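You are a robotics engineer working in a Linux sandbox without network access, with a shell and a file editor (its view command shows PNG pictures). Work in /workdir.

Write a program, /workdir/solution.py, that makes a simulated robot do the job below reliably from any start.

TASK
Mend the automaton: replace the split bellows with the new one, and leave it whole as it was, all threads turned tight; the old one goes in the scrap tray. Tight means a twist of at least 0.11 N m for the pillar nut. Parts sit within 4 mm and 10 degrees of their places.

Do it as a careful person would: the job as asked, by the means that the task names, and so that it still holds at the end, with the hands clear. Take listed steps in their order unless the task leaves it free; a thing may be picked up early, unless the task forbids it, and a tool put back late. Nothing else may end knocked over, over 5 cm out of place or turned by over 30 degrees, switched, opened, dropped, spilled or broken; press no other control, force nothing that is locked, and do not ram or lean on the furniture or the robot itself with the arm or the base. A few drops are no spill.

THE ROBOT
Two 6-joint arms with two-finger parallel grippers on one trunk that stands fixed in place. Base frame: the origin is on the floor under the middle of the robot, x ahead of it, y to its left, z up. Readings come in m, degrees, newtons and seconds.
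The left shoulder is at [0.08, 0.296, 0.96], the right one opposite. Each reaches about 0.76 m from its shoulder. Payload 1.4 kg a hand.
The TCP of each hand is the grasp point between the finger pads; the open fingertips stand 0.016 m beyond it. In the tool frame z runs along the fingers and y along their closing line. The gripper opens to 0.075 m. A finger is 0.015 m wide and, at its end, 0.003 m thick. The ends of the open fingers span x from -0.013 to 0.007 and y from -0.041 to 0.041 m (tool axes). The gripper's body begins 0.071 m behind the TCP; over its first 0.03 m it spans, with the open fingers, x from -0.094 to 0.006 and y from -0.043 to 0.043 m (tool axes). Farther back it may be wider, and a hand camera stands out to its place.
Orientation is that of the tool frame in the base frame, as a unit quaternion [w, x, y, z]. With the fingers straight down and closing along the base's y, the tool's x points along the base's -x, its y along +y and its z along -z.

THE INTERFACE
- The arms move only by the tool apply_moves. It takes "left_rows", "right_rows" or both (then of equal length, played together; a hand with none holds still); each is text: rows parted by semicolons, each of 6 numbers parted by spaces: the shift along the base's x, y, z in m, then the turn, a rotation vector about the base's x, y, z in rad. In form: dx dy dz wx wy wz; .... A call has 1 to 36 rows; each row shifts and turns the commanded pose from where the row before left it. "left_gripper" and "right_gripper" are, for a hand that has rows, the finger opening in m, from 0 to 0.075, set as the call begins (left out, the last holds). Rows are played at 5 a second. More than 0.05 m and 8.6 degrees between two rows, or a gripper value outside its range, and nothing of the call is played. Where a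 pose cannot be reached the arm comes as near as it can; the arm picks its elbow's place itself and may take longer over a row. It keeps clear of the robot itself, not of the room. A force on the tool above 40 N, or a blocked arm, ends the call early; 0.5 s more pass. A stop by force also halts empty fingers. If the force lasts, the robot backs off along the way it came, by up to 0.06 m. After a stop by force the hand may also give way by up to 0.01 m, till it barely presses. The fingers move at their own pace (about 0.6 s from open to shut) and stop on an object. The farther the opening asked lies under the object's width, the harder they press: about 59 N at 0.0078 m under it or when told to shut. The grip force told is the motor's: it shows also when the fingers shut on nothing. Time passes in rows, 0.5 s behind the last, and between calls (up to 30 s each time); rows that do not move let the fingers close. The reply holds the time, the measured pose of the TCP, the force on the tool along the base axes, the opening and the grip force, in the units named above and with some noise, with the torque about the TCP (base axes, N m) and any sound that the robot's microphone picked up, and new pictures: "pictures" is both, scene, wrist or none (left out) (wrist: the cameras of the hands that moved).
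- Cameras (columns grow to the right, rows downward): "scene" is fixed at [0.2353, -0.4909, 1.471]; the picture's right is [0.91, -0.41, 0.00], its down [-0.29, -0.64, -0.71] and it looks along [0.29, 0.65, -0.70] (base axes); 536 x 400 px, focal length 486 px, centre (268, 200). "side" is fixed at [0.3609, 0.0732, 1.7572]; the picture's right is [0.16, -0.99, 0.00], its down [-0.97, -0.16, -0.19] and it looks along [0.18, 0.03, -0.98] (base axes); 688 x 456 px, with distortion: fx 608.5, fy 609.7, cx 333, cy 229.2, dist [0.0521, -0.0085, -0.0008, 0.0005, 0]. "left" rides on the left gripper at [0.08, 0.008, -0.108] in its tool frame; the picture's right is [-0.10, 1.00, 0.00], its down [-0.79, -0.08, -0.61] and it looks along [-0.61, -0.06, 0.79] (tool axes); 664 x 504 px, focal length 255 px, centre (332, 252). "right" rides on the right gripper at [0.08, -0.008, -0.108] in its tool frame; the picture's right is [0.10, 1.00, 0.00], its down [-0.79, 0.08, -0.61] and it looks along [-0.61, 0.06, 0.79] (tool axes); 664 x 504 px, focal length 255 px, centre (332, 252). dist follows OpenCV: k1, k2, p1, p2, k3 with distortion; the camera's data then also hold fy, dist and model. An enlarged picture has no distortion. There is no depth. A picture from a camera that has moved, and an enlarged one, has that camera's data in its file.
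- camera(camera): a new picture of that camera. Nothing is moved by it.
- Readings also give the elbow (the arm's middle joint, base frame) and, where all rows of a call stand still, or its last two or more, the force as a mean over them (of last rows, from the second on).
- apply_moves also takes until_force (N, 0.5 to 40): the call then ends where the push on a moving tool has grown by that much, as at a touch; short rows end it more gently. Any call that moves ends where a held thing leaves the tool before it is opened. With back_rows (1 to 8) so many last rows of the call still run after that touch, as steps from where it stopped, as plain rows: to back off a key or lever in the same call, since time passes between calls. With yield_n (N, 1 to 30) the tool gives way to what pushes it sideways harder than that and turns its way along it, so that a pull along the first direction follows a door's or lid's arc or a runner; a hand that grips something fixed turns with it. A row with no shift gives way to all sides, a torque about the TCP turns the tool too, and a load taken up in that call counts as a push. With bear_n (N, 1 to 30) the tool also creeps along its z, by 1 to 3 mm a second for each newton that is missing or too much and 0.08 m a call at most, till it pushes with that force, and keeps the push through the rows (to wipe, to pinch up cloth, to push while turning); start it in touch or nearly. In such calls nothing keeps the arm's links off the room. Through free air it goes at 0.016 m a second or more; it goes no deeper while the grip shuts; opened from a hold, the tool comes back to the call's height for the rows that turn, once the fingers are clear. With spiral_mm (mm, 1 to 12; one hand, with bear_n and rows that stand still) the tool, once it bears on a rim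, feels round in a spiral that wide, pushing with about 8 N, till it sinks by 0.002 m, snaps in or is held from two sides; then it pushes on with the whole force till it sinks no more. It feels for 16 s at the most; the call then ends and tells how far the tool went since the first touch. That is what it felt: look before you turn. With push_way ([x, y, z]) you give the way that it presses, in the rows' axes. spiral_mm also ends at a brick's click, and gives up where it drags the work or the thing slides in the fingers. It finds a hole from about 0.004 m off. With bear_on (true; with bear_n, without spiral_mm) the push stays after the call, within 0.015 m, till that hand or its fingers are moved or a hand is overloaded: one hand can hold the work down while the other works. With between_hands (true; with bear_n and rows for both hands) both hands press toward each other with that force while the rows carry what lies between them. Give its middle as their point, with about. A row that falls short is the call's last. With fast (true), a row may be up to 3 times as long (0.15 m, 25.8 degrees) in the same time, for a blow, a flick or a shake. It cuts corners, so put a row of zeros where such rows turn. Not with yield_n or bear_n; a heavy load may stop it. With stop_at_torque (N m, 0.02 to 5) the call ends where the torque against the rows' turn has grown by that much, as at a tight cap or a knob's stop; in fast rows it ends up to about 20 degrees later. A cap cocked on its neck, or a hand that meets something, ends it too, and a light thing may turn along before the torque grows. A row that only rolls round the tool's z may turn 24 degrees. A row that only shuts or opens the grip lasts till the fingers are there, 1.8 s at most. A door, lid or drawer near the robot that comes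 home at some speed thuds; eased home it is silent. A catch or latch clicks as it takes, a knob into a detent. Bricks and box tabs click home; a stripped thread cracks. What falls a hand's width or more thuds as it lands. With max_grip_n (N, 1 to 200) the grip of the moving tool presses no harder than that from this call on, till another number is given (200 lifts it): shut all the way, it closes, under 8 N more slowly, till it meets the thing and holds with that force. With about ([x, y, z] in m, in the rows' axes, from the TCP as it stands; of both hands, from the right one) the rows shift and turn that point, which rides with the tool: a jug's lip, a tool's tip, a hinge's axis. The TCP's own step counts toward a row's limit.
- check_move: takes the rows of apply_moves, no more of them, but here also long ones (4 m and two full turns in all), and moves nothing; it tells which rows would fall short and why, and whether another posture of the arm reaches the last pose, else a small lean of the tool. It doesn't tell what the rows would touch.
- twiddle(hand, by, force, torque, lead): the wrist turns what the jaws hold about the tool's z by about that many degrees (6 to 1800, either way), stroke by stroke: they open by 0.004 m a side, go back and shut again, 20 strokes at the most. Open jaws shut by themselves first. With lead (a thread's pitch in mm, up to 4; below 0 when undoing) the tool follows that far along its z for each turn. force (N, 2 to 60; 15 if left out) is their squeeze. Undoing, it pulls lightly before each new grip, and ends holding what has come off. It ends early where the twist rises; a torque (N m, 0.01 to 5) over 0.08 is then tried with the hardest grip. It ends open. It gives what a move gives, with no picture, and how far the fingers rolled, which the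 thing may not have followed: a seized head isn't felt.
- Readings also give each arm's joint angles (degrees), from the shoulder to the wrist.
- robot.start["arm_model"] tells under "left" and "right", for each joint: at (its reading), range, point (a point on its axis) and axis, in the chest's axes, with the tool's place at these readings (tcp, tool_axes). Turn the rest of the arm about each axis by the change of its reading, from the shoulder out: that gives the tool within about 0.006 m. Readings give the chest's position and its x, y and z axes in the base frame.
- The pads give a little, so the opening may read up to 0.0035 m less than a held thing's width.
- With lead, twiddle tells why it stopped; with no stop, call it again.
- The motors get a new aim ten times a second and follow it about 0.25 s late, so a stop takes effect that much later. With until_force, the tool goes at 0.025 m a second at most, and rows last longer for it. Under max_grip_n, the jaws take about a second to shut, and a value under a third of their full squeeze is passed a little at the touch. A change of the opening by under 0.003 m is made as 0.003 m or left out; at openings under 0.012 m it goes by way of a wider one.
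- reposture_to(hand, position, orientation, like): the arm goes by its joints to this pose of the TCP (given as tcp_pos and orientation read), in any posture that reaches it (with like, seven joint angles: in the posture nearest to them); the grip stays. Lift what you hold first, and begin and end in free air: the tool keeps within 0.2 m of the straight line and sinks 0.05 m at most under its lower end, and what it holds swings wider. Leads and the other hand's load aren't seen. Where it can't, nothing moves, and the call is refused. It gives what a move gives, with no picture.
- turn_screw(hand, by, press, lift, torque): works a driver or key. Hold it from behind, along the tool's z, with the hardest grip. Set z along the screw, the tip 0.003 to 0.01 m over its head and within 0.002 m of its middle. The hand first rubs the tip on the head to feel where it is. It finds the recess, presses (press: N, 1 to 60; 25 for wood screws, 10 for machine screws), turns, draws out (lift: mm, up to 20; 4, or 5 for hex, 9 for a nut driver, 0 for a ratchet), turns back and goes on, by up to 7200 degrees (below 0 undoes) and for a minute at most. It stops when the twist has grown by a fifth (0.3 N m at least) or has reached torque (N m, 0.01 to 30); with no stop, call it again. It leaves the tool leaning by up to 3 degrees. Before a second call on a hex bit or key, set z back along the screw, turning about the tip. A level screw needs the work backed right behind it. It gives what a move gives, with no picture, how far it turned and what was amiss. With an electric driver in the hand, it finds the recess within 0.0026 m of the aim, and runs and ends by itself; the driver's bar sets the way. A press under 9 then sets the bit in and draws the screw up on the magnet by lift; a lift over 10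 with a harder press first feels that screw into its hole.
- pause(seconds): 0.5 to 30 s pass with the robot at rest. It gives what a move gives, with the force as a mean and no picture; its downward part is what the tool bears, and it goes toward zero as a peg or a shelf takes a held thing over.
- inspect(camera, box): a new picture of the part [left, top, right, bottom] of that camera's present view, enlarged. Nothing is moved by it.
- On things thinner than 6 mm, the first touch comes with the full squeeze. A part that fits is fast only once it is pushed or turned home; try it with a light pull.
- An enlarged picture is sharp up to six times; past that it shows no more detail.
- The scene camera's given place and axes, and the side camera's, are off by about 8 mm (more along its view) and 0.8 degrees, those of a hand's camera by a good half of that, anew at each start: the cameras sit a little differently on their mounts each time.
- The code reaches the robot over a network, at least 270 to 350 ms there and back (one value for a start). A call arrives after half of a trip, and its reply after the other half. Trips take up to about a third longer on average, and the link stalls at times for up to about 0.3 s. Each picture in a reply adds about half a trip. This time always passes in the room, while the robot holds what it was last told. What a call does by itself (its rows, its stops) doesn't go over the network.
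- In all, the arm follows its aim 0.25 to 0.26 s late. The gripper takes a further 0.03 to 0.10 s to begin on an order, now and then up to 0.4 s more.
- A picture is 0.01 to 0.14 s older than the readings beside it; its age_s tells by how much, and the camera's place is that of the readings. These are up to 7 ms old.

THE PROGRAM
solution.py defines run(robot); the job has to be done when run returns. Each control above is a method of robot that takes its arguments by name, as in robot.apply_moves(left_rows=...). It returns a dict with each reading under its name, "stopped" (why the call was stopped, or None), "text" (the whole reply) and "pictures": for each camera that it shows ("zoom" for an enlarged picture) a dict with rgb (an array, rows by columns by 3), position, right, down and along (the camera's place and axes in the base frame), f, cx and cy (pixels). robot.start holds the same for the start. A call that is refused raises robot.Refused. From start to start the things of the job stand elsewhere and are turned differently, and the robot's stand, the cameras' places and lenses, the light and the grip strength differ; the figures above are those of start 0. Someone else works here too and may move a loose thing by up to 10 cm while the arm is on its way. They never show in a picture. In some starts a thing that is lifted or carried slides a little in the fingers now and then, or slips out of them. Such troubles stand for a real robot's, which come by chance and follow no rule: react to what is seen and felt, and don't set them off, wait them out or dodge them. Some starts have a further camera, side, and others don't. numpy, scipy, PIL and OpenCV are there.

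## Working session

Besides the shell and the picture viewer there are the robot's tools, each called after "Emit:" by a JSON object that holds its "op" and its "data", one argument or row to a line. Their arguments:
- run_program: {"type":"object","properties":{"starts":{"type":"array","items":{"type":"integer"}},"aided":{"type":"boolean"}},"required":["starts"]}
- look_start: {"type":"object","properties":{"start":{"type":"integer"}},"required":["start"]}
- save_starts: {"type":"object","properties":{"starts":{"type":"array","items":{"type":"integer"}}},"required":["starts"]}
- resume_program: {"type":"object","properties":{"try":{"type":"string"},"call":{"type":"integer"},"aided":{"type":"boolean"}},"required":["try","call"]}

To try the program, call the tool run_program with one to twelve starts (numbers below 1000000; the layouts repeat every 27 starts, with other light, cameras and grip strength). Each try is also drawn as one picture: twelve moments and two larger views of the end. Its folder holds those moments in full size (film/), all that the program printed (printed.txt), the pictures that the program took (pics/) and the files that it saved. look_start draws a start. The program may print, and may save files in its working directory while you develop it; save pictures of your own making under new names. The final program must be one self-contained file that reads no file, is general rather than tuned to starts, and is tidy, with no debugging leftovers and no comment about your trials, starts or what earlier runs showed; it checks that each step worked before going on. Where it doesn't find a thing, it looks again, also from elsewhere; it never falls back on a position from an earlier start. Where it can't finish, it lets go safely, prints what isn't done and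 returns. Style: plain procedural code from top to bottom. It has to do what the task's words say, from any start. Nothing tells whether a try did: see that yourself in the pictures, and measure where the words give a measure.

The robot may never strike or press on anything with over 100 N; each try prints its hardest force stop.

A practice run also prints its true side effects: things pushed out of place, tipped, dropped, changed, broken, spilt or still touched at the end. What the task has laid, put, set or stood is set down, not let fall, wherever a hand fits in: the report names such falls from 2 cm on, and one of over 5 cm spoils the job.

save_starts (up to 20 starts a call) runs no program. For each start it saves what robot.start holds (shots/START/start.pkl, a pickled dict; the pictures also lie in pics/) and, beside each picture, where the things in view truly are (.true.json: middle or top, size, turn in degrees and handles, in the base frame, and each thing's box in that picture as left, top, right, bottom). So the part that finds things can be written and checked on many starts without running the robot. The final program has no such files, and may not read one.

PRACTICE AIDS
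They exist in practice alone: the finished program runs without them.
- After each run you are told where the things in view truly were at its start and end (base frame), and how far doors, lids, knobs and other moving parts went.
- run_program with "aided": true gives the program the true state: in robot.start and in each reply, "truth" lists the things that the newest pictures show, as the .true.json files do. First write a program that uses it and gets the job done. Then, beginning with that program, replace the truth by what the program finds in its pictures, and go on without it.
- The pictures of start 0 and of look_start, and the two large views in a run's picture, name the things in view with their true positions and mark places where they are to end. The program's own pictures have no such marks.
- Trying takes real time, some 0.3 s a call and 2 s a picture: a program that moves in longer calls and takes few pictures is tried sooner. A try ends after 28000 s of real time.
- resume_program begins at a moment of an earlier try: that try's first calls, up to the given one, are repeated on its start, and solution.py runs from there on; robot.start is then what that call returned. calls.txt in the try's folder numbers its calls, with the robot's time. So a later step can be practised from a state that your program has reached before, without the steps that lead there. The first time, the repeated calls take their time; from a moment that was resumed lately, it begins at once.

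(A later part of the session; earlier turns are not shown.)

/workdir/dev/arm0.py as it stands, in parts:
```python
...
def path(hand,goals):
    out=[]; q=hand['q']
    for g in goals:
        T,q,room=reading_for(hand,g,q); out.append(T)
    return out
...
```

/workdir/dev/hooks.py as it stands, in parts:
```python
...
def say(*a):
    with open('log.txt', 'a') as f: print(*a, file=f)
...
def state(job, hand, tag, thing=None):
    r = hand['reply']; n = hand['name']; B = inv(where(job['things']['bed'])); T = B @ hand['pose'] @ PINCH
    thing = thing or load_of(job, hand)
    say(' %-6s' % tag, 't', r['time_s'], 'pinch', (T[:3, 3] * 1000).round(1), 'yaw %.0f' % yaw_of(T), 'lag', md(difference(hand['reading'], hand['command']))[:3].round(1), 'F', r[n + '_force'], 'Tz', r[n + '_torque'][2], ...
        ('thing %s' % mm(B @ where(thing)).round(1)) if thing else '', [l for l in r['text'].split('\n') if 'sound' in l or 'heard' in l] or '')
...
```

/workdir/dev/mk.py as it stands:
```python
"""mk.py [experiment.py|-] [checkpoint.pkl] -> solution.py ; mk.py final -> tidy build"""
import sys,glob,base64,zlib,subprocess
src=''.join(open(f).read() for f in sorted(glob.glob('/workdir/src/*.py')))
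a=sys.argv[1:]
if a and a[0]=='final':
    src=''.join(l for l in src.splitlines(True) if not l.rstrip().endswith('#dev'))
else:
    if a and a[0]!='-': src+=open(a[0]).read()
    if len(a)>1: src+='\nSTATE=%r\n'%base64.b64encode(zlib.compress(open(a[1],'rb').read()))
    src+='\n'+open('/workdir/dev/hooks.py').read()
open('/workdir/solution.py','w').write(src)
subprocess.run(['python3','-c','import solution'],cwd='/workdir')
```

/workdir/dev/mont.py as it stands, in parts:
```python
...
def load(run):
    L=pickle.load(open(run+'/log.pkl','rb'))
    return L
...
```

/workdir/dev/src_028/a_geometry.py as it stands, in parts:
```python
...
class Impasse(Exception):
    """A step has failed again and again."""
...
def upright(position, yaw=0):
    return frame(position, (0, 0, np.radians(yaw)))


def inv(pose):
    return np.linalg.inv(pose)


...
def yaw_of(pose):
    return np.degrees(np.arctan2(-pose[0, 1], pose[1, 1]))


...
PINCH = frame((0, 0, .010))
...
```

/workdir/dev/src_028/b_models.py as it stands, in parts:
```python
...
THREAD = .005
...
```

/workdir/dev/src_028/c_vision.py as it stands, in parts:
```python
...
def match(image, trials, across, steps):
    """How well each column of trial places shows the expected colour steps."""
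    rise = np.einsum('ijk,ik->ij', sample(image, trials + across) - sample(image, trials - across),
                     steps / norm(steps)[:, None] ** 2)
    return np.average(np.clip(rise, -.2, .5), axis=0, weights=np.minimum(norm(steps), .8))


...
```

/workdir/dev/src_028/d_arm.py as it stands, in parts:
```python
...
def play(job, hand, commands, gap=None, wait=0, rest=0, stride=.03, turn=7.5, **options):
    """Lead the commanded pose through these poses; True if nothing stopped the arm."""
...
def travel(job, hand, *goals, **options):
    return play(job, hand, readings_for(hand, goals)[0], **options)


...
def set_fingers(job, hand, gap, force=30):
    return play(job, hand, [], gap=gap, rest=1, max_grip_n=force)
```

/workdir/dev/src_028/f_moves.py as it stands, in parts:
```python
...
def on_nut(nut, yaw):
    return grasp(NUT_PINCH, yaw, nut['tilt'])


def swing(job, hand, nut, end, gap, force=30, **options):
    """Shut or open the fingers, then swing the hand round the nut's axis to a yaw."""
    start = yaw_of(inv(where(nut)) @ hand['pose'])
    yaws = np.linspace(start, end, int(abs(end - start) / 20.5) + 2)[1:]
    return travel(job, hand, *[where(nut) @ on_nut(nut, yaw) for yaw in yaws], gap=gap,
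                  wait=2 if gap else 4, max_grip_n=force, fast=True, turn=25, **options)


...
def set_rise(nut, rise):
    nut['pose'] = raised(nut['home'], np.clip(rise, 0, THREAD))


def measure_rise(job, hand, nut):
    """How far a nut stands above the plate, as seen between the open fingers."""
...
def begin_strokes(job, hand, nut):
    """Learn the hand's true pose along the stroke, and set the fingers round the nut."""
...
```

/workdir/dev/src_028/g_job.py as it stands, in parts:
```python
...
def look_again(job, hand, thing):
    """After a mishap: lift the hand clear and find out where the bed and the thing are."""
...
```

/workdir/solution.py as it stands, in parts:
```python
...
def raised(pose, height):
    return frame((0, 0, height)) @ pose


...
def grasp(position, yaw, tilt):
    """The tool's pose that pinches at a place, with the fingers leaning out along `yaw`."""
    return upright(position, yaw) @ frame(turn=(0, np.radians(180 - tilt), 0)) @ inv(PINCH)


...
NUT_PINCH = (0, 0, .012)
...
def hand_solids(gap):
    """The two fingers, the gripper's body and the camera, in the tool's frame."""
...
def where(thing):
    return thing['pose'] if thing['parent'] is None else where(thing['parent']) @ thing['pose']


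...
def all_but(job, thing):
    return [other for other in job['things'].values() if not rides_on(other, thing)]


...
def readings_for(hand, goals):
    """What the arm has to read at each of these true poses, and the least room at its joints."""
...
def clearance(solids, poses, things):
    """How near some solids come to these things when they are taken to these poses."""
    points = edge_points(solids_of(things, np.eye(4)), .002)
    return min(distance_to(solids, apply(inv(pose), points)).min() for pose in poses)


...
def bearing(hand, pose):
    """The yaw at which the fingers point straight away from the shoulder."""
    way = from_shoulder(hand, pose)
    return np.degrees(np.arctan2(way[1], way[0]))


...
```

Emit:
{"op": "run_program", "data": {
  "starts": [120,118,127],
  "aided": true
}}

```text
start 120: the program ran to its end; ended at 605 s after 277 calls; force stops 0; side effects: none; picture: runs/031_start120/film.png
truly, at the start (base frame, m): great wheel middle [0.538, 0.12, 0.772], turned -90.0 degrees; song pinion middle [0.519, 0.088, 0.774], turned -90.0 degrees; new bellows middle [0.668, 0.172, 0.765], turned -118.0 degrees; top plate middle [0.53, 0.09, 0.809], turned -90.0 degrees; pillar nut middle [0.53, 0.152, 0.811], turned -90.0 degrees; pillar nut middle [0.53, 0.028, 0.811], turned -90.0 degrees; clockwork finch middle [0.531, 0.102, 0.837], turned -90.0 degrees; split bellows middle [0.53, 0.054, 0.789], turned -90.0 degrees; scrap top [0.576, -0.166, 0.744], turned -64.0 degrees; movement bed middle [0.53, 0.09, 0.779], turned -90.0 degrees; finch rest middle [0.558, 0.326, 0.749], turned -74.0 degrees; scrap tray middle [0.576, -0.166, 0.751], turned -64.0 degrees
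truly, at the end (base frame, m): great wheel middle [0.538, 0.12, 0.772], turned -90.0 degrees; song pinion middle [0.519, 0.088, 0.774], turned -90.0 degrees; new bellows middle [0.668, 0.172, 0.765], turned -118.0 degrees; top plate middle [0.53, 0.09, 0.809], turned -90.0 degrees; pillar nut middle [0.507, 0.242, 0.747], turned -176.0 degrees; pillar nut middle [0.441, -0.04, 0.747], turned -170.0 degrees; clockwork finch middle [0.531, 0.102, 0.837], turned -90.0 degrees; split bellows middle [0.53, 0.054, 0.789], turned -90.0 degrees; scrap top [0.576, -0.166, 0.744], turned -64.0 degrees; finch rest middle [0.558, 0.326, 0.749], turned -74.0 degrees; scrap tray middle [0.576, -0.166, 0.751], turned -64.0 degrees; movement bed middle [0.53, 0.09, 0.779], turned -90.0 degrees
The bellows is changed and both nuts are tight.

start 118: the program ran to its end; ended at 603 s after 283 calls; force stops 0; side effects: none; picture: runs/031_start118/film.png
truly, at the start (base frame, m): great wheel middle [0.438, 0.12, 0.772], turned -90.0 degrees; song pinion middle [0.419, 0.089, 0.774], turned -90.0 degrees; new bellows middle [0.547, 0.197, 0.765], turned 46.0 degrees; top plate middle [0.43, 0.09, 0.809], turned -90.0 degrees; pillar nut middle [0.43, 0.152, 0.811], turned -90.0 degrees; pillar nut middle [0.43, 0.028, 0.811], turned -90.0 degrees; clockwork finch middle [0.431, 0.102, 0.837], turned -90.0 degrees; split bellows middle [0.43, 0.054, 0.789], turned -90.0 degrees; scrap top [0.455, -0.169, 0.744], turned -59.0 degrees; finch rest middle [0.286, 0.286, 0.749], turned -56.0 degrees; movement bed middle [0.43, 0.09, 0.779], turned -90.0 degrees; scrap tray middle [0.455, -0.169, 0.751], turned -59.0 degrees
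truly, at the end (base frame, m): great wheel middle [0.438, 0.12, 0.772], turned -90.0 degrees; song pinion middle [0.419, 0.088, 0.774], turned -90.0 degrees; new bellows middle [0.547, 0.197, 0.765], turned 46.0 degrees; top plate middle [0.43, 0.09, 0.809], turned -90.0 degrees; pillar nut middle [0.416, 0.239, 0.747], turned 150.0 degrees; pillar nut middle [0.432, -0.062, 0.747], turned 140.0 degrees; clockwork finch middle [0.431, 0.102, 0.837], turned -90.0 degrees; split bellows middle [0.43, 0.054, 0.789], turned -90.0 degrees; scrap top [0.455, -0.169, 0.744], turned -59.0 degrees; finch rest middle [0.286, 0.286, 0.749], turned -56.0 degrees; scrap tray middle [0.455, -0.169, 0.751], turned -59.0 degrees; movement bed middle [0.43, 0.09, 0.779], turned -90.0 degrees
The bellows is changed and both nuts are tight.

start 127: the program ran to its end; ended at 603 s after 281 calls; force stops 0; side effects: none; picture: runs/031_start127/film.png
truly, at the start (base frame, m): great wheel middle [0.488, 0.07, 0.772], turned -90.0 degrees; song pinion middle [0.469, 0.038, 0.774], turned -90.0 degrees; new bellows middle [0.501, 0.22, 0.765], turned -157.0 degrees; top plate middle [0.48, 0.04, 0.809], turned -90.0 degrees; pillar nut middle [0.48, 0.102, 0.811], turned -90.0 degrees; pillar nut middle [0.48, -0.022, 0.811], turned -90.0 degrees; clockwork finch middle [0.481, 0.052, 0.837], turned -90.0 degrees; split bellows middle [0.48, 0.004, 0.789], turned -90.0 degrees; scrap top [0.38, -0.275, 0.744], turned -128.0 degrees; scrap tray middle [0.38, -0.275, 0.751], turned -128.0 degrees; movement bed middle [0.48, 0.04, 0.779], turned -90.0 degrees; finch rest middle [0.468, 0.316, 0.749], turned -113.0 degrees
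truly, at the end (base frame, m): great wheel middle [0.486, 0.069, 0.772], turned -90.0 degrees; song pinion middle [0.467, 0.038, 0.774], turned -90.0 degrees; new bellows middle [0.501, 0.22, 0.765], turned -157.0 degrees; top plate middle [0.477, 0.04, 0.809], turned -91.0 degrees; pillar nut middle [0.416, 0.173, 0.747], turned 137.0 degrees; pillar nut middle [0.36, -0.022, 0.747], turned 166.0 degrees; clockwork finch middle [0.478, 0.052, 0.837], turned -90.0 degrees; split bellows middle [0.478, 0.004, 0.789], turned -90.0 degrees; scrap top [0.38, -0.275, 0.744], turned -128.0 degrees; scrap tray middle [0.38, -0.275, 0.751], turned -128.0 degrees; finch rest middle [0.468, 0.316, 0.749], turned -113.0 degrees; movement bed middle [0.477, 0.039, 0.779], turned -90.0 degrees
The bellows is changed and both nuts are tight.
```

```bash
cd /workdir && grep -E "tips|mount|PLAN|SW|  T |rise|lift|STOP" runs/031_start120/log.txt | cut -c1-170 | awk 'NR<=22 || (NR>=46 && NR<=100)'; grep -E "tips|mount" runs/028_start120/log.txt
```

```text
tips [-0.08 78.8  -0.06]
mount [-0.99 -1.06 -0.97  0.    0.    0.  ]
tips [ 0.16 80.    0.12]
mount [ 0.1  -2.79 -2.84 -0.   -0.   -0.  ]
PLAN [ 47.  15. -57.  53.]
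   SW l open yaw -57 off [-1.1 -0.1  1.1] F [-4.   1.9 -0.7] Tz 0.03 gap 0.0319 rise 0.00
   SW l open yaw 53 off [0.5 1.  0.7] F [ 6.9 -2.   0.8] Tz -0.03 gap 0.0319 rise 0.00
   SW l open yaw 0 off [-1.5  1.5 -3.7] F [ 2.9 -0.7  0.2] Tz 0.0 gap 0.0319 rise 0.00
  rise -0.21 (thought 0.00)
   SW l open yaw -57 off [0.  0.2 2.4] F [ 8.1 -3.4 -0.6] Tz 0.03 gap 0.0319 rise 0.00
   SW l shut yaw 53 off [1.1 0.4 0.4] F [-12.8   3.8  -1. ] Tz -0.1 gap 0.0232 rise 0.00
   SW l open yaw -57 off [ 0.6 -0.1  1.2] F [-7.4  1.4 -0.5] Tz 0.06 gap 0.0322 rise 0.24
   SW l shut yaw 53 off [ 1.7 -0.2 -0. ] F [10.4 -1.8  1.5] Tz -0.08 gap 0.0226 rise 0.24
   SW l open yaw -57 off [ 0.1 -0.2  1.9] F [-8.4  2.4  0.7] Tz 0.04 gap 0.0324 rise 0.49
   SW l shut yaw 53 off [1.5 0.5 1.4] F [11.6 -3.8  1.7] Tz 0.0 gap 0.0239 rise 0.49
   SW l open yaw -57 off [ 0.6 -0.1  2.5] F [1.4 0.6 0.8] Tz 0.09 gap 0.0319 rise 0.73
   SW l shut yaw 53 off [ 0.6  0.4 -0.4] F [-12.    5.8  -0.5] Tz -0.07 gap 0.0226 rise 0.73
   SW l open yaw -57 off [0.4 0.4 1.9] F [-8.8  1.5  0.6] Tz 0.02 gap 0.0325 rise 0.98
   SW l shut yaw 53 off [ 0.8 -0.1  0.6] F [ 9.  -2.1  1.1] Tz -0.06 gap 0.0239 rise 0.98
   SW l open yaw -57 off [1.  0.4 0.8] F [ 9.1 -3.   0.3] Tz 0.05 gap 0.0319 rise 1.22
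   SW l shut yaw 53 off [ 1.4  0.5 -3. ] F [-7.4  2.5 -2.4] Tz -0.07 gap 0.0226 rise 1.22
   SW l open yaw -57 off [0.8 0.2 1.1] F [-12.4   2.6  -1.3] Tz 0.03 gap 0.0325 rise 1.47
   SW l open yaw -57 off [0.3 1.3 2. ] F [ 5.1 -1.5  0.7] Tz 0.03 gap 0.0319 rise 4.16
   SW l shut yaw 53 off [-0.5  0.3  0.2] F [-11.    3.9  -0.4] Tz -0.09 gap 0.0226 rise 4.16
   SW l open yaw -57 off [-0.6  0.2  0.3] F [-4.1  1.  -0.9] Tz 0.07 gap 0.0325 rise 4.40
      T [([0.53, 0.152, 0.816], 121.0, 0), ([0.53, 0.028, 0.811], -90.0, 0), ([0.53, 0.09, 0.779], -90.0, 0)]
   SW l shut yaw 53 off [-1.7 -0.2 -3.6] F [ 4.5 -1.9  0.4] Tz -0.05 gap 0.0239 rise 4.40
      T [([0.53, 0.152, 0.816], -130.0, 0), ([0.53, 0.028, 0.811], -90.0, 0), ([0.53, 0.09, 0.779], -90.0, 0)]
   SW l open yaw -57 off [ 0.6  0.2 -0. ] F [ 9.9 -2.6  0.2] Tz 0.03 gap 0.0319 rise 4.64
      T [([0.53, 0.152, 0.816], -129.0, 0), ([0.53, 0.028, 0.811], -90.0, 0), ([0.53, 0.09, 0.779], -90.0, 0)]
   SW l shut yaw 53 off [ 0.8  0.5 -1.8] F [-11.4   3.9  -0.4] Tz -0.04 gap 0.0226 rise 4.64
      T [([0.53, 0.152, 0.817], -15.0, 1), ([0.53, 0.028, 0.811], -90.0, 0), ([0.53, 0.09, 0.779], -90.0, 0)]
   SW l open yaw 0 off [-1.1  1.6 -4.2] F [ 5.4 -2.2  0.2] Tz 0.04 gap 0.0325 rise 4.89
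      T [([0.53, 0.152, 0.816], -15.0, 0), ([0.53, 0.028, 0.811], -90.0, 0), ([0.53, 0.09, 0.779], -90.0, 0)]
  rise 4.83 (thought 4.89)
   SW l open yaw -57 off [-0.7  1.  -0.1] F [-7.   1.6 -0.3] Tz 0.02 gap 0.0325 rise 4.89
      T [([0.53, 0.152, 0.816], -15.0, 0), ([0.53, 0.028, 0.811], -90.0, 0), ([0.53, 0.09, 0.779], -90.0, 0)]
   SW l shut yaw 53 off [-1.7 -0.3 -1. ] F [10.2 -3.6 -1.1] Tz -0.07 gap 0.0239 rise 4.89
      T [([0.53, 0.152, 0.817], 94.0, 1), ([0.53, 0.028, 0.811], -90.0, 0), ([0.53, 0.09, 0.779], -90.0, 0)]
   SW l open yaw -57 off [-0.6 -0.6 -0.7] F [ 1.9 -1.   0.2] Tz 0.08 gap 0.0319 rise 5.00
      T [([0.53, 0.152, 0.816], 93.0, 0), ([0.53, 0.028, 0.811], -90.0, 0), ([0.53, 0.09, 0.779], -90.0, 0)]
   SW l shut yaw 53 off [-1.6  0.2 -2.5] F [-9.7  3.2 -0.9] Tz -0.04 gap 0.0226 rise 5.00
      T [([0.53, 0.153, 0.817], -147.0, 1), ([0.53, 0.028, 0.811], -90.0, 0), ([0.53, 0.09, 0.779], -90.0, 0)]
   SW l open yaw -57 off [ 0.1  0.4 -0.9] F [ 8.8 -3.2  0.5] Tz 0.09 gap 0.0326 rise 5.00
      T [([0.53, 0.152, 0.816], -147.0, 0), ([0.53, 0.028, 0.811], -90.0, 0), ([0.53, 0.09, 0.779], -90.0, 0)]
   SW l shut yaw 53 off [-1.   0.3 -1.9] F [-8.4  2.7 -0.4] Tz -0.05 gap 0.0239 rise 5.00
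      T [([0.53, 0.153, 0.82], -37.0, 1), ([0.53, 0.028, 0.811], -90.0, 0), ([0.53, 0.09, 0.779], -90.0, 0)]
   SW l open yaw -57 off [-0.7  0.2  0.6] F [-0.4 -0.7 -0.3] Tz 0.06 gap 0.0319 rise 5.00
      T [([0.53, 0.152, 0.816], -34.0, 0), ([0.53, 0.028, 0.811], -90.0, 0), ([0.53, 0.09, 0.779], -90.0, 0)]
   SW l shut yaw 53 off [-1.2 -0.1 -2.2] F [-4.7  0.8  0.7] Tz -0.07 gap 0.0226 rise 5.00
      T [([0.53, 0.153, 0.817], 76.0, 1), ([0.53, 0.028, 0.811], -90.0, 0), ([0.53, 0.09, 0.779], -90.0, 0)]
   SW l open yaw -57 off [-0.4 -1.8 -1.3] F [-12.9   3.7  -0.4] Tz 0.01 gap 0.0325 rise 5.00
      T [([0.53, 0.153, 0.816], 76.0, 0), ([0.53, 0.028, 0.811], -90.0, 0), ([0.53, 0.09, 0.779], -90.0, 0)]
   SW l shut yaw 53 off [ 0.1  0.5 -1.3] F [-11.7   4.3  -2.2] Tz -0.02 gap 0.0239 rise 5.00
      T [([0.53, 0.153, 0.817], -176.0, 1), ([0.53, 0.028, 0.811], -90.0, 0), ([0.53, 0.09, 0.779], -90.0, 0)]
 lift   t 300.0 pinch [-0.9 61.8 84.3] yaw 53 lag [0.8 0.3 5. ] F [-0.9, 0.0, -1.2] Tz -0.03 gap 0.0238 thing [-0.7 62.1 73.7 -0.   0.3  0. ] 
 lift   t 301.9 pinch [-1.9 62.7 94.6] yaw 53 lag [ 2.3 -0.6  6.2] F [4.9, -2.2, 0.0] Tz 0.02 gap 0.0238 thing [-1.8 63.  84.   0.1  0.4 -0.1] 
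 lift   t 303.8 pinch [  0.2  61.7 104.4] yaw 53 lag [ 1.8 -0.4  5.7] F [0.9, -0.2, -1.5] Tz 0.0 gap 0.0238 thing [ 0.4 61.9 93.8 -0.1 -0.1 -0. ] 
 lift   t 305.4 pinch [ -0.7  61.8 110. ] yaw 53 lag [ 2.2 -0.3  7.6] F [0.1, -1.0, -1.3] Tz -0.03 gap 0.0238 thing [-0.6 62.  99.4 -0.   0.1 -0. ] 
PLAN [-11.  30. -79.  31.]
   SW r open yaw -79 off [ 0.3 -1.  -1.1] F [11.3 -4.1  0.3] Tz -0.03 gap 0.0317 rise 0.00
   SW r open yaw 31 off [ 0.2  0.4 -0.9] F [-10.5   9.3  -0.3] Tz -0.05 gap 0.0317 rise 0.00
   SW r open yaw 0 off [-2.4 -2.  -2.4] F [ 3.1 -2.1  1.3] Tz 0.03 gap 0.0317 rise 0.00
  rise 0.02 (thought 0.00)
   SW r open yaw -79 off [-1.3 -0.6 -1.6] F [-13.7   4.9  -0.9] Tz 0.09 gap 0.0317 rise 0.00
   SW r shut yaw 31 off [-1.1  0.4 -1.5] F [ 2.2 -1.6  0.6] Tz 0.0 gap 0.0226 rise 0.00
   SW r open yaw -79 off [-0.7 -1.1 -1.3] F [-9.   4.3 -0.4] Tz 0.09 gap 0.0326 rise 0.24
   SW r shut yaw 31 off [ 1.2  1.3 -1. ] F [10.2 -7.7 -0.7] Tz -0.08 gap 0.0239 rise 0.24
   SW r open yaw -79 off [-0.4 -1.7 -1. ] F [-11.4   3.8   0. ] Tz 0.07 gap 0.0319 rise 0.49
   SW r shut yaw 31 off [-1.3 -0.  -1.2] F [-11.    8.1  -0.6] Tz -0.08 gap 0.0226 rise 0.49
   SW r open yaw -79 off [ 0.1 -0.8 -1.3] F [-8.2  4.  -0.3] Tz 0.08 gap 0.0325 rise 0.73
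   SW r shut yaw 31 off [ 0.1  0.7 -1.7] F [-3.1  2.3  0.5] Tz -0.06 gap 0.024 rise 0.73
   SW r open yaw -79 off [-0.5 -2.5 -1.8] F [-11.    4.1  -1. ] Tz 0.07 gap 0.032 rise 0.98
   SW r shut yaw 31 off [-0.1  0.3 -0.7] F [-7.4  6.3 -1.1] Tz -0.04 gap 0.0226 rise 0.98
   SW r open yaw -79 off [-1.5 -1.6 -1.3] F [-9.4  3.2 -1.5] Tz 0.06 gap 0.0325 rise 1.22
   SW r shut yaw 31 off [-0.6 -0.4 -0.4] F [ 9.4 -6.8  1.9] Tz -0.11 gap 0.0239 rise 1.22
   SW r open yaw -79 off [-0.9 -1.8 -1.4] F [-8.5  2.8 -1.5] Tz 0.1 gap 0.0319 rise 1.47
tips [-0.16 78.7  -0.12]
mount [-1.12 -1.1  -0.84  0.    0.    0.  ]
tips [ 0.16 80.    0.12]
mount [ 0.1  -2.79 -2.84 -0.   -0.   -0.  ]
```

```bash
cd /workdir && cat > dev/sw.py <<'EOF'
import sys,re,glob,numpy as np
np.set_printoptions(precision=1,suppress=True,linewidth=200)
for f in sorted(glob.glob('/workdir/runs/%s_start*/log.txt'%sys.argv[1])):
    D={}
    for l in open(f):
        m=re.match(r'\s+SW (\S+) (\w+) yaw (-?\d+) off \[(.*?)\] F \[(.*?)\] Tz (\S+)',l)
        if m: D.setdefault(m.groups()[:3],[]).append([float(x) for x in (m[4]+' '+m[5]+' '+m[6]).split()])
    print(f.split('/')[-2])
    for k,v in D.items():
        v=np.array(v)
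        if len(v)>2: print('  ',k,len(v),'off',v[:,:3].mean(0),'sd',v[:,:3].std(0),'F',v[:,3:6].mean(0),'sd',v[:,3:6].std(0),'Tz %.2f max %.2f'%(v[:,6].mean(),np.abs(v[:,6]).max()))
EOF
python3 dev/sw.py 031; for f in runs/0{15,17,19,23,24,28}_*/log.txt; do grep -H "can't be turned" $f | uniq -c; done
```

```text
031_start118
   ('l', 'open', '-49') 26 off [ 0.7 -0.6 -2.5] sd [0.6 0.8 0.8] F [-2.1  0.8 -0.4] sd [3.8 1.6 0.8] Tz 0.05 max 0.09
   ('l', 'open', '0') 3 off [ 0.7  0.  -3.1] sd [0.1 0.7 0.2] F [ 4.9 -2.1 -0.3] sd [1.8 0.4 0.6] Tz 0.03 max 0.07
   ('l', 'shut', '61') 25 off [ 0.3  0.4 -1.9] sd [0.6 0.3 1. ] F [-1.5  1.5 -0. ] sd [3.8 1.9 0.5] Tz -0.06 max 0.11
   ('r', 'open', '-84') 26 off [0.5 1.1 1.7] sd [0.6 0.6 0.5] F [-1.5  0.8 -0.1] sd [5.1 3.4 0.4] Tz 0.06 max 0.11
   ('r', 'open', '0') 3 off [ 0.   0.7 -3.3] sd [0.6 0.5 0.4] F [ 0.9 -0.8 -0.5] sd [1.  0.9 0.4] Tz 0.01 max 0.02
   ('r', 'shut', '26') 25 off [ 0.6 -0.1  0.9] sd [0.7 0.3 0.6] F [-3.6  3.4  0.5] sd [4.5 3.7 0.8] Tz -0.07 max 0.12
031_start120
   ('l', 'open', '-57') 26 off [0.1 0.3 0.6] sd [0.6 0.7 1. ] F [-3.8  0.8 -0.2] sd [7.8 2.3 0.6] Tz 0.05 max 0.09
   ('l', 'open', '0') 3 off [-0.9  1.5 -3.9] sd [0.6 0.  0.2] F [ 6.7 -2.3  0.1] sd [3.7 1.3 0.1] Tz 0.04 max 0.07
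   ('l', 'shut', '53') 25 off [-0.2  0.2 -1.7] sd [1.2 0.3 1.4] F [-3.3  1.2 -0.3] sd [9.2 3.2 1.1] Tz -0.06 max 0.10
   ('r', 'open', '-79') 26 off [-0.4 -1.5 -1.5] sd [0.7 0.6 0.6] F [-6.5  2.2 -0.5] sd [8.3 3.3 0.8] Tz 0.06 max 0.10
   ('r', 'open', '0') 3 off [-1.7 -0.9 -4.4] sd [0.6 0.8 1.5] F [ 3.1 -2.7  0.4] sd [0.  0.5 0.8] Tz 0.02 max 0.03
   ('r', 'shut', '31') 25 off [ 0.2  0.5 -1.3] sd [0.9 0.4 0.7] F [-5.6  4.7 -0.3] sd [7.3 5.8 1. ] Tz -0.07 max 0.12
031_start127
   ('l', 'open', '-59') 26 off [-0.5 -0.6  0.2] sd [0.7 0.6 1. ] F [-2.1  0.5 -0.4] sd [5.4 2.5 0.7] Tz 0.05 max 0.11
   ('l', 'open', '0') 3 off [-0.5  1.4 -2.4] sd [0.6 0.3 0.4] F [-1.4  0.8 -0.7] sd [3.8 2.5 0.3] Tz 0.02 max 0.05
   ('l', 'shut', '51') 25 off [0.5 0.7 0.8] sd [0.6 0.3 1. ] F [-3.9  2.5  0.1] sd [5.4 2.7 0.5] Tz -0.06 max 0.11
   ('r', 'open', '-101') 26 off [-0.8 -1.7  1.4] sd [0.9 0.6 1. ] F [-4.8  3.  -0.4] sd [7.1 5.4 0.8] Tz 0.05 max 0.09
   ('r', 'open', '0') 3 off [-3.7  3.1 -4.7] sd [0.4 0.2 0.9] F [-0.6  0.2  0.5] sd [5.4 3.7 0.1] Tz 0.02 max 0.05
   ('r', 'shut', '9') 25 off [-1.5  0.4  0.7] sd [1.1 0.5 1.2] F [-2.6  2.3  0.3] sd [8.1 6.8 0.9] Tz -0.07 max 0.13
      1 runs/015_start9/log.txt:MISHAP the right nut can't be turned
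      7 runs/019_start28/log.txt:MISHAP the left nut can't be turned
      1 runs/019_start28/log.txt:LOST left nut the left nut can't be turned
      4 runs/019_start28/log.txt:MISHAP the right nut can't be turned
      4 runs/019_start35/log.txt:MISHAP the left nut can't be turned
      8 runs/019_start37/log.txt:MISHAP the right nut can't be turned
      1 runs/019_start37/log.txt:LOST right nut the right nut can't be turned
      2 runs/019_start40/log.txt:MISHAP the left nut can't be turned
      3 runs/019_start40/log.txt:MISHAP the right nut can't be turned
      1 runs/023_start73/log.txt:MISHAP the right nut can't be turned
      2 runs/028_start120/log.txt:MISHAP the left nut can't be turned
      2 runs/028_start120/log.txt:MISHAP the right nut can't be turned
```

```bash
cd /workdir && cat > dev/t_yaw.py <<'EOF'
import sys,pickle,glob; sys.path.insert(0,'/workdir')
import solution as S
from solution import *
S.say=lambda *a:None
yaws=np.arange(-170,131,10)
print(' '*10,''.join('|' if y==0 else str(abs(y)//10%10) for y in yaws))
for st in sys.argv[1:]:
    job=pickle.load(open(f'/workdir/runs/028_start{st}/ck_1.pkl','rb'))
    nut=job['things']['right nut']; hand=job['hands']['left']
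    print(st,where(nut)[:3,3].round(3),'bearing %.0f'%bearing(hand,where(nut)))
    for tilt in (10,15,20,25,30,35):
        s=''
        for y in yaws:
            p=where(nut)@grasp(NUT_PINCH,y,tilt)
            r=readings_for(hand,[p,raised(p,.048)])[1]>3.4
            c=clearance(hand_solids(.032),[p],all_but(job,nut))
            c2=clearance(hand_solids(.032),[raised(p,-.003)],[job['things'][n] for n in ('old bellows','finch')])
            s+='.' if not r else 'x' if c<.0002 else str(int(np.clip(c2*1000,0,9)))
        print('   tilt %2d'%tilt,s)
EOF
python3 dev/t_yaw.py 108 109 111 114 120 125 126
```

```text
           76543210987654321|1234567890123
108 [0.54 0.08 0.8 ] bearing -25
   tilt 10 ...............................
   tilt 15 ............752012.............
   tilt 20 .........566651012221..........
   tilt 25 ........74565410122212.........
   tilt 30 .......585455300122213.........
   tilt 35 .......59544200x1222134........
109 [ 0.43 -0.03  0.8 ] bearing -42
   tilt 10 ..26777666777620122200356......
   tilt 15 ...576655667752012221136.......
   tilt 20 ....6655655665101222124........
   tilt 25 ....3554745564101222124........
   tilt 30 ....1245854453001222134........
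   tilt 35 ....0x159544200x122213.........
111 [0.43 0.08 0.8 ] bearing -31
   tilt 10 ...67776667776211222003568.....
   tilt 15 ...57765566675211232013679.....
   tilt 20 ....6655655665111232124689.....
   tilt 25 ....3554745554111232224679.....
   tilt 30 ....124585445300123223457......
   tilt 35 ....0x1595442000123223446......
114 [0.43 0.03 0.8 ] bearing -36
   tilt 10 ..267776667776201222003568.....
   tilt 15 ...5766555677520122211367......
   tilt 20 ...5665565566510122212468......
   tilt 25 ....35547455641012221246.......
   tilt 30 ....12458544530012221345.......
   tilt 35 ....0x159544200x1222134........
120 [0.54 0.04 0.8 ] bearing -28
   tilt 10 ...............................
   tilt 15 ...............................
   tilt 20 ............6510...............
   tilt 25 .........4555410122............
   tilt 30 ........854453001222...........
   tilt 35 ........9544200x12221..........
125 [0.48 0.02 0.81] bearing -33
   tilt 10 ..267776667776201222003568.....
   tilt 15 ...5766656677520122211367......
   tilt 20 ....66556556651012221246.......
   tilt 25 ....35547455641012221246.......
   tilt 30 .....245854453001222134........
   tilt 35 .....x159544200x1222134........
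126 [ 0.48 -0.02  0.8 ] bearing -37
   tilt 10 ...............................
   tilt 15 ...............................
   tilt 20 ........65566510122............
   tilt 25 .......47455541012221..........
   tilt 30 ......458544530012221..........
   tilt 35 ......159544200x12221..........
```

```bash
cd /workdir
cat > dev/e18.py <<'EOF'

# ---- probe the nut at the top of its thread
def peek(job, hand, tag):
    r = job['robot'].inspect(camera='left', box=[200, 150, 464, 350])
    state(job, hand, tag)
    say('      T', [(t['centre'], t['yaw'], t['tilt']) for t in r['truth'] if 'centre' in t and t['name'] in ('pillar nut', 'movement bed')])
def probe(job, hand, nut):
    set_rise(nut, THREAD)
    peek(job, hand, 'begin')
    look_again(job, hand, nut)
    set_rise(nut, THREAD)
    begin_strokes(job, hand, nut)
    start, end = nut['ends']
    swing(job, hand, nut, start, nut['opening'])
    peek(job, hand, 'start')
    set_fingers(job, hand, 0, 30)
    peek(job, hand, 'shut')
    for yaw in np.arange(start, end, 8)[1:]:
        travel(job, hand, where(nut) @ on_nut(nut, yaw), rest=2)
        peek(job, hand, 'ccw')
        if hand['torque'][2] < -.2: break
    top = hand['pose']
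    for k in range(7):
        play(job, hand, [raised(hand['command'], .002)], rest=2)
        peek(job, hand, 'pull')
    raise Impasse('done')
ONLY = (('left', probe, 'left nut', 'probe'),)
clear_hand = lambda job, hand: None
EOF
python3 dev/mk.py dev/e18.py runs/028_start120/ck_0.pkl; grep -h -A1 "STOP" runs/028_start1{08,09,10,11,12,14}/log.txt | grep -E "^ cw" | awk '{print $0}' | sed -E 's/.*Tz ([-0-9.]+).*thing \[ *([-0-9.]+) +([-0-9.]+) +([-0-9.]+).*/\1 \3 \4/' | tr '\n' ';'
```

```text
0.01 62. 64.3;-0.02 -62. 64.3;-0.05 62. 64.3;-0.12 -62. 64.3;-0.08 62. 64.3;-0.08 -62. 64.3;0.01 62. 64.3;-0.08 -62. 64.3;-0.07 62. 64.3;-0.09 -62. 64.3;-0.15 62. 64.3;-0.09 -62. 64.3;
```

Emit:
{"op": "resume_program", "data": {
  "try": "028_start120",
  "call": 111,
  "aided": true
}}

```text
start 120: the program ran to its end; ended at 377 s after 72 calls; force stops 0; side effects: sb nut0 is still touched; picture: runs/032_start120/film.png
truly, at the start (base frame, m): great wheel middle [0.538, 0.12, 0.772], turned -90.0 degrees; song pinion middle [0.519, 0.088, 0.774], turned -90.0 degrees; new bellows middle [0.668, 0.172, 0.765], turned -118.0 degrees; top plate middle [0.53, 0.09, 0.809], turned -90.0 degrees; pillar nut middle [0.53, 0.152, 0.811], turned -90.0 degrees; pillar nut middle [0.53, 0.028, 0.811], turned -90.0 degrees; clockwork finch middle [0.531, 0.102, 0.837], turned -90.0 degrees; split bellows middle [0.53, 0.054, 0.789], turned -90.0 degrees; scrap top [0.576, -0.166, 0.744], turned -64.0 degrees; movement bed middle [0.53, 0.09, 0.779], turned -90.0 degrees; finch rest middle [0.558, 0.326, 0.749], turned -74.0 degrees; scrap tray middle [0.576, -0.166, 0.751], turned -64.0 degrees
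truly, at the end (base frame, m): great wheel middle [0.535, 0.12, 0.772], turned -89.0 degrees; song pinion middle [0.517, 0.088, 0.774], turned -89.0 degrees; new bellows middle [0.668, 0.172, 0.765], turned -118.0 degrees; top plate middle [0.528, 0.09, 0.809], turned -89.0 degrees; pillar nut middle [0.522, 0.153, 0.827], turned 129.0 degrees; pillar nut middle [0.529, 0.028, 0.811], turned -89.0 degrees; clockwork finch middle [0.529, 0.102, 0.837], turned -89.0 degrees; split bellows middle [0.529, 0.054, 0.789], turned -89.0 degrees; scrap top [0.576, -0.166, 0.744], turned -64.0 degrees; movement bed middle [0.528, 0.09, 0.779], turned -89.0 degrees; finch rest middle [0.558, 0.326, 0.749], turned -74.0 degrees; automaton leaflet middle [0.856, 0.099, 0.873], turned -79.0 degrees; scrap tray middle [0.576, -0.166, 0.751], turned -64.0 degrees
Stopped: done. Not done: probe.
```

```bash
cd /workdir && grep -E "^ (begin|start|shut|ccw|pull)|   T \[|STOP|MISHAP" runs/032_start120/log.txt | sed -E 's/\(\[0.529, 0.028.*\), \(/(/' | paste - - | cut -c1-230
```

```text
 begin  t 270.2 pinch [13.3 70.9 89.2] yaw 37 lag [0. 0. 0.] F [-0.1, -0.5, -0.9] Tz 0.0 gap 0.0  	      T [([0.527, 0.152, 0.816], 27.0, 0), ([0.528, 0.09, 0.779], -89.0, 0)]
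 start  t 331.1 pinch [-4.2 61.9 82.8] yaw -67 lag [ 4.   0.1 -1.8] F [7.9, -3.3, -0.1] Tz 0.05 gap 0.032  	      T [([0.527, 0.152, 0.816], 25.0, 0), ([0.528, 0.09, 0.779], -89.0, 0)]
 shut   t 333.1 pinch [-1.7 62.3 82.7] yaw -67 lag [ 1.5 -0.3 -1.5] F [3.1, 0.4, 0.5] Tz -0.01 gap 0.024  	      T [([0.527, 0.152, 0.816], 25.0, 0), ([0.528, 0.09, 0.779], -89.0, 0)]
 ccw    t 335.3 pinch [-1.8 62.3 82.2] yaw -59 lag [ 1.7 -0.4 -1.2] F [3.5, -0.5, 1.0] Tz -0.08 gap 0.024  	      T [([0.527, 0.152, 0.816], 33.0, 0), ([0.528, 0.09, 0.779], -89.0, 0)]
 ccw    t 337.5 pinch [-1.9 62.3 82.5] yaw -51 lag [ 1.9 -0.5 -1.5] F [0.4, 0.5, 0.1] Tz -0.03 gap 0.024  	      T [([0.526, 0.152, 0.816], 41.0, 0), ([0.528, 0.09, 0.779], -89.0, 0)]
 ccw    t 339.8 pinch [-2.2 62.  82.3] yaw -43 lag [ 2.2 -0.2 -1.4] F [1.6, -0.1, -0.1] Tz -0.02 gap 0.024  	      T [([0.526, 0.152, 0.816], 49.0, 0), ([0.528, 0.09, 0.779], -89.0, 0)]
 ccw    t 341.9 pinch [-2.1 61.6 82.2] yaw -35 lag [ 2.1  0.2 -1.3] F [-1.2, 1.4, -1.2] Tz 0.0 gap 0.0239  	      T [([0.526, 0.151, 0.816], 57.0, 0), ([0.528, 0.09, 0.779], -89.0, 0)]
 ccw    t 344.2 pinch [-2.  61.5 82.2] yaw -27 lag [ 2.1  0.2 -1.4] F [1.1, 0.1, -0.3] Tz -0.05 gap 0.0239  	      T [([0.526, 0.152, 0.816], 65.0, 0), ([0.528, 0.09, 0.779], -89.0, 0)]
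 ccw    t 346.4 pinch [-1.9 61.  82.5] yaw -19 lag [ 2.   0.7 -1.6] F [-1.0, 0.5, -0.4] Tz -0.01 gap 0.0239  	      T [([0.526, 0.152, 0.816], 73.0, 0), ([0.528, 0.09, 0.779], -89.0, 0)]
 ccw    t 348.7 pinch [-1.7 60.8 82.5] yaw -11 lag [ 1.8  1.  -1.6] F [1.5, -1.1, -0.6] Tz 0.01 gap 0.0239  	      T [([0.526, 0.152, 0.816], 81.0, 0), ([0.528, 0.09, 0.779], -89.0, 0)]
 ccw    t 350.9 pinch [-1.8 60.9 82.1] yaw -3 lag [ 1.8  1.  -1. ] F [-9.7, 4.5, -0.6] Tz -0.09 gap 0.0239  	      T [([0.526, 0.152, 0.816], 89.0, 1), ([0.528, 0.09, 0.779], -89.0, 0)]
 ccw    t 353.2 pinch [-1.4 60.6 83. ] yaw 5 lag [ 1.6  1.2 -2. ] F [-1.1, 0.7, -0.9] Tz 0.01 gap 0.0239  	      T [([0.526, 0.152, 0.817], 97.0, 1), ([0.528, 0.09, 0.779], -89.0, 0)]
 ccw    t 355.4 pinch [-1.4 60.5 82.7] yaw 13 lag [ 1.6  1.4 -1.7] F [-2.7, 1.8, 0.5] Tz 0.01 gap 0.0239  	      T [([0.526, 0.152, 0.816], 105.0, 1), ([0.528, 0.09, 0.779], -89.0, 0)]
 ccw    t 357.6 pinch [-1.4 60.1 83.4] yaw 21 lag [ 1.5  1.8 -2.3] F [-1.8, 0.5, -0.5] Tz -0.04 gap 0.0239  	      T [([0.526, 0.152, 0.817], 113.0, 1), ([0.528, 0.09, 0.779], -89.0, 0)]
 ccw    t 359.8 pinch [-1.4 60.6 83.4] yaw 29 lag [ 1.3  1.4 -2. ] F [-0.3, -0.3, 0.8] Tz -0.03 gap 0.0239  	      T [([0.526, 0.152, 0.817], 121.0, 1), ([0.528, 0.09, 0.779], -89.0, 0)]
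 ccw    t 362.0 pinch [-1.6 60.7 83.6] yaw 37 lag [ 1.3  1.3 -2.1] F [-1.7, 1.2, 0.0] Tz 0.0 gap 0.0239  	      T [([0.526, 0.152, 0.817], 128.0, 1), ([0.528, 0.09, 0.779], -89.0, 0)]
 pull   t 363.9 pinch [-1.7 60.3 84.1] yaw 37 lag [ 1.4  1.7 -0.6] F [-2.2, 0.7, 0.2] Tz -0.02 gap 0.0239  	      T [([0.526, 0.152, 0.818], 129.0, 1), ([0.528, 0.09, 0.779], -89.0, 0)]
 pull   t 366.0 pinch [-2.  60.7 85.2] yaw 37 lag [1.7 1.3 0.2] F [-1.8, 0.7, -1.6] Tz -0.01 gap 0.0239  	      T [([0.526, 0.152, 0.819], 129.0, 1), ([0.528, 0.09, 0.779], -89.0, 0)]
 pull   t 367.9 pinch [-1.9 60.9 85.6] yaw 37 lag [1.7 1.1 1.8] F [-0.5, 0.0, -0.8] Tz -0.01 gap 0.0239  	      T [([0.526, 0.152, 0.819], 129.0, 1), ([0.528, 0.09, 0.779], -89.0, 0)]
 pull   t 370.0 pinch [-1.9 60.7 90. ] yaw 37 lag [ 1.9  1.2 -0.8] F [-1.6, 0.5, -1.0] Tz -0.01 gap 0.0239  	      T [([0.526, 0.152, 0.824], 129.0, 1), ([0.528, 0.09, 0.779], -89.0, 0)]
 pull   t 371.9 pinch [-1.9 60.8 90.2] yaw 37 lag [1.9 1.1 1. ] F [-1.7, -0.5, -1.2] Tz -0.02 gap 0.0239  	      T [([0.526, 0.152, 0.824], 129.0, 1), ([0.528, 0.09, 0.779], -89.0, 0)]
 pull   t 373.9 pinch [-2.4 61.1 91.3] yaw 37 lag [2.5 0.8 1.7] F [-1.7, 1.1, -1.6] Tz 0.02 gap 0.0239  	      T [([0.525, 0.152, 0.825], 129.0, 1), ([0.528, 0.09, 0.779], -89.0, 0)]
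 pull   t 375.8 pinch [-5.3 61.5 92.7] yaw 37 lag [5.4 0.3 2. ] F [-2.0, -0.1, -1.2] Tz -0.03 gap 0.0239  	      T [([0.522, 0.153, 0.827], 129.0, 0), ([0.528, 0.09, 0.779], -89.0, 0)]
```

```bash
cd /workdir && grep -B12 -A3 "can't be turned" runs/023_start73/log.txt | cut -c1-170; cat > dev/e19.py <<'EOF'

# ---- ringing against swing profile, on the free left nut
def swing2(job, hand, nut, end, gap, pace, ease, tag):
    start = yaw_of(inv(where(nut)) @ hand['pose'])
    s = np.linspace(0, 1, int(abs(end - start) / pace) + 2)[1:]
    s = s - ease * np.sin(2 * np.pi * s) / (2 * np.pi)
    free = travel(job, hand, *[where(nut) @ on_nut(nut, start + (end - start) * k) for k in s], gap=gap,
                  wait=2 if gap else 4, max_grip_n=30, fast=True, turn=25)
    off = (inv(where(nut) @ upright(NUT_PINCH, end)) @ hand['pose'] @ PINCH)[:3, 3] * 1000
    say('   SW', tag, 'open' if gap else 'shut', 'yaw %.0f' % end, 'off', off.round(1), 'F', hand['force'], 'Tz', hand['torque'][2], 'gap', hand['gap'], 't', hand['reply']['time_s'])
    return free
def probe(job, hand, nut):
    set_rise(nut, THREAD)
    look_again(job, hand, nut)
    set_rise(nut, THREAD)
    begin_strokes(job, hand, nut)
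    start, end = nut['ends']
    end += 10
    for pace, ease in ((14, 1), (10, 0), (10, 1), (6, .7), (20.5, 0), (20.5, 0)):
        measure_rise(job, hand, nut)
        for k in range(7):
            swing2(job, hand, nut, start, nut['opening'], pace, ease, '%g/%g' % (pace, ease))
            if not swing2(job, hand, nut, end, 0, pace, ease, '%g/%g' % (pace, ease)):
                raise Impasse('left')
        for k in range(4):
            play(job, hand, [], rest=1); say('     rest F', hand['force'], (inv(where(nut)) @ hand['pose'] @ PINCH)[:3, 3] * 1000)
    raise Impasse('done')
ONLY = (('left', probe, 'left nut', 'probe'),)
clear_hand = lambda job, hand: None
EOF
python3 dev/mk.py dev/e19.py runs/028_start120/ck_0.pkl
```

```text
  #51 look l right nut q 0.98 reach 0.003 [-0.4 -0.1  0.5  0.  -0.3  0. ]
  rise 0.47 (thought 0.00)
    TR [('pillar nu', [0.422, 0.176, 0.747], 72.0, 0), ('pillar nu', [0.48, -0.022, 0.811], -90.0, 0), ('movement ', [0.48, 0.04, 0.779], -90.0, 0)]
  #52 look l bed q 0.96 reach 0.005 [-0.6 -0.2  0.5 -0.2 -0.3 -0.2]
  #53 look l right nut q 0.98 reach 0.003 [-0.3 -0.   0.3  0.1 -0.4  0. ]
  rise 2.76 (thought 2.44)
    TR [('pillar nu', [0.422, 0.176, 0.747], 72.0, 0), ('pillar nu', [0.48, -0.022, 0.814], -72.0, 0), ('movement ', [0.48, 0.04, 0.779], -90.0, 0)]
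  #54 look l bed q 0.96 reach 0.005 [-0.9 -0.1 -0.5 -0.  -0.2 -0.2]
  #55 look l right nut q 0.98 reach 0.003 [-0.4  0.   0.5 -0.  -0.4 -0. ]
  rise 5.42 (thought 4.89)
    TR [('pillar nu', [0.422, 0.176, 0.747], 72.0, 0), ('pillar nu', [0.481, -0.022, 0.816], -35.0, 0), ('movement ', [0.481, 0.04, 0.779], -90.0, 0)]
STOP stopped in row 10 (left hand): the held thing left the tool; the commanded pose is now the measured one []
MISHAP the right nut can't be turned
    TR [('pillar nu', [0.422, 0.176, 0.747], 72.0, 0), ('pillar nu', [0.481, -0.022, 0.816], -35.0, 0), ('movement ', [0.481, 0.04, 0.779], -90.0, 0)]
===== lay_aside right nut 482.7
  #56 look l bed q 0.96 reach 0.012 [ 0.5  1.4 -0.8 -0.1 -0.   0. ]
```

Emit:
{"op": "resume_program", "data": {
  "try": "028_start120",
  "call": 111,
  "aided": true
}}

```text
start 120: the program ran to its end; ended at 398 s after 51 calls; force stops 0; side effects: sb nut0 is still touched; picture: runs/033_start120/film.png
truly, at the start (base frame, m): great wheel middle [0.538, 0.12, 0.772], turned -90.0 degrees; song pinion middle [0.519, 0.088, 0.774], turned -90.0 degrees; new bellows middle [0.668, 0.172, 0.765], turned -118.0 degrees; top plate middle [0.53, 0.09, 0.809], turned -90.0 degrees; pillar nut middle [0.53, 0.152, 0.811], turned -90.0 degrees; pillar nut middle [0.53, 0.028, 0.811], turned -90.0 degrees; clockwork finch middle [0.531, 0.102, 0.837], turned -90.0 degrees; split bellows middle [0.53, 0.054, 0.789], turned -90.0 degrees; scrap top [0.576, -0.166, 0.744], turned -64.0 degrees; movement bed middle [0.53, 0.09, 0.779], turned -90.0 degrees; finch rest middle [0.558, 0.326, 0.749], turned -74.0 degrees; scrap tray middle [0.576, -0.166, 0.751], turned -64.0 degrees
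truly, at the end (base frame, m): great wheel middle [0.535, 0.12, 0.772], turned -89.0 degrees; song pinion middle [0.516, 0.088, 0.774], turned -88.0 degrees; new bellows middle [0.668, 0.172, 0.765], turned -118.0 degrees; top plate middle [0.527, 0.09, 0.809], turned -88.0 degrees; pillar nut middle [0.525, 0.152, 0.816], turned 92.0 degrees; pillar nut middle [0.529, 0.028, 0.811], turned -88.0 degrees; clockwork finch middle [0.528, 0.102, 0.837], turned -88.0 degrees; split bellows middle [0.528, 0.054, 0.789], turned -88.0 degrees; scrap top [0.576, -0.166, 0.744], turned -64.0 degrees; movement bed middle [0.527, 0.09, 0.779], turned -88.0 degrees; finch rest middle [0.558, 0.326, 0.749], turned -74.0 degrees; automaton leaflet middle [0.856, 0.099, 0.873], turned -79.0 degrees; scrap tray middle [0.576, -0.166, 0.751], turned -64.0 degrees
Stopped: left. Not done: probe.
```

```bash
cd /workdir && python3 dev/sw.py 033; grep -E "rest F|TR|STOP|rise" runs/033_start120/log.txt | cut -c1-200
```

```text
033_start120
   ('14/1', 'open', '-67') 7 off [ 0.5 -4.1  2.1] sd [0.5 0.6 1. ] F [-0.4  0.2 -0.2] sd [3.4 0.8 0.4] Tz 0.01 max 0.05
   ('14/1', 'shut', '53') 7 off [-1.3  0.8  2.9] sd [0.6 0.2 0.5] F [-0.3  0.4  0.2] sd [2.4 1.  0.4] Tz -0.02 max 0.05
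    TR [('pillar nu', [0.527, 0.152, 0.816], 27.0, 0), ('pillar nu', [0.529, 0.028, 0.811], -89.0, 0), ('movement ', [0.528, 0.09, 0.779], -89.0, 0)]
  rise 4.83 (thought 5.00)
    TR [('pillar nu', [0.527, 0.152, 0.816], 28.0, 0), ('pillar nu', [0.529, 0.028, 0.811], -89.0, 0), ('movement ', [0.528, 0.09, 0.779], -89.0, 0)]
     rest F [-0.9  0.7  0.4] [-1.65 -0.96 15.42]
     rest F [-1.2  1.4 -0.2] [-1.65 -0.96 15.42]
     rest F [-1.6  1.1  0.6] [-1.65 -0.96 15.42]
     rest F [-0.5  1.3  1.1] [-1.65 -0.96 15.42]
  rise 4.78 (thought 5.00)
    TR [('pillar nu', [0.526, 0.152, 0.816], 123.0, 0), ('pillar nu', [0.529, 0.028, 0.811], -89.0, 0), ('movement ', [0.528, 0.09, 0.779], -89.0, 0)]
STOP stopped in row 9 (left hand): the held thing left the tool; the commanded pose is now the measured one []
```

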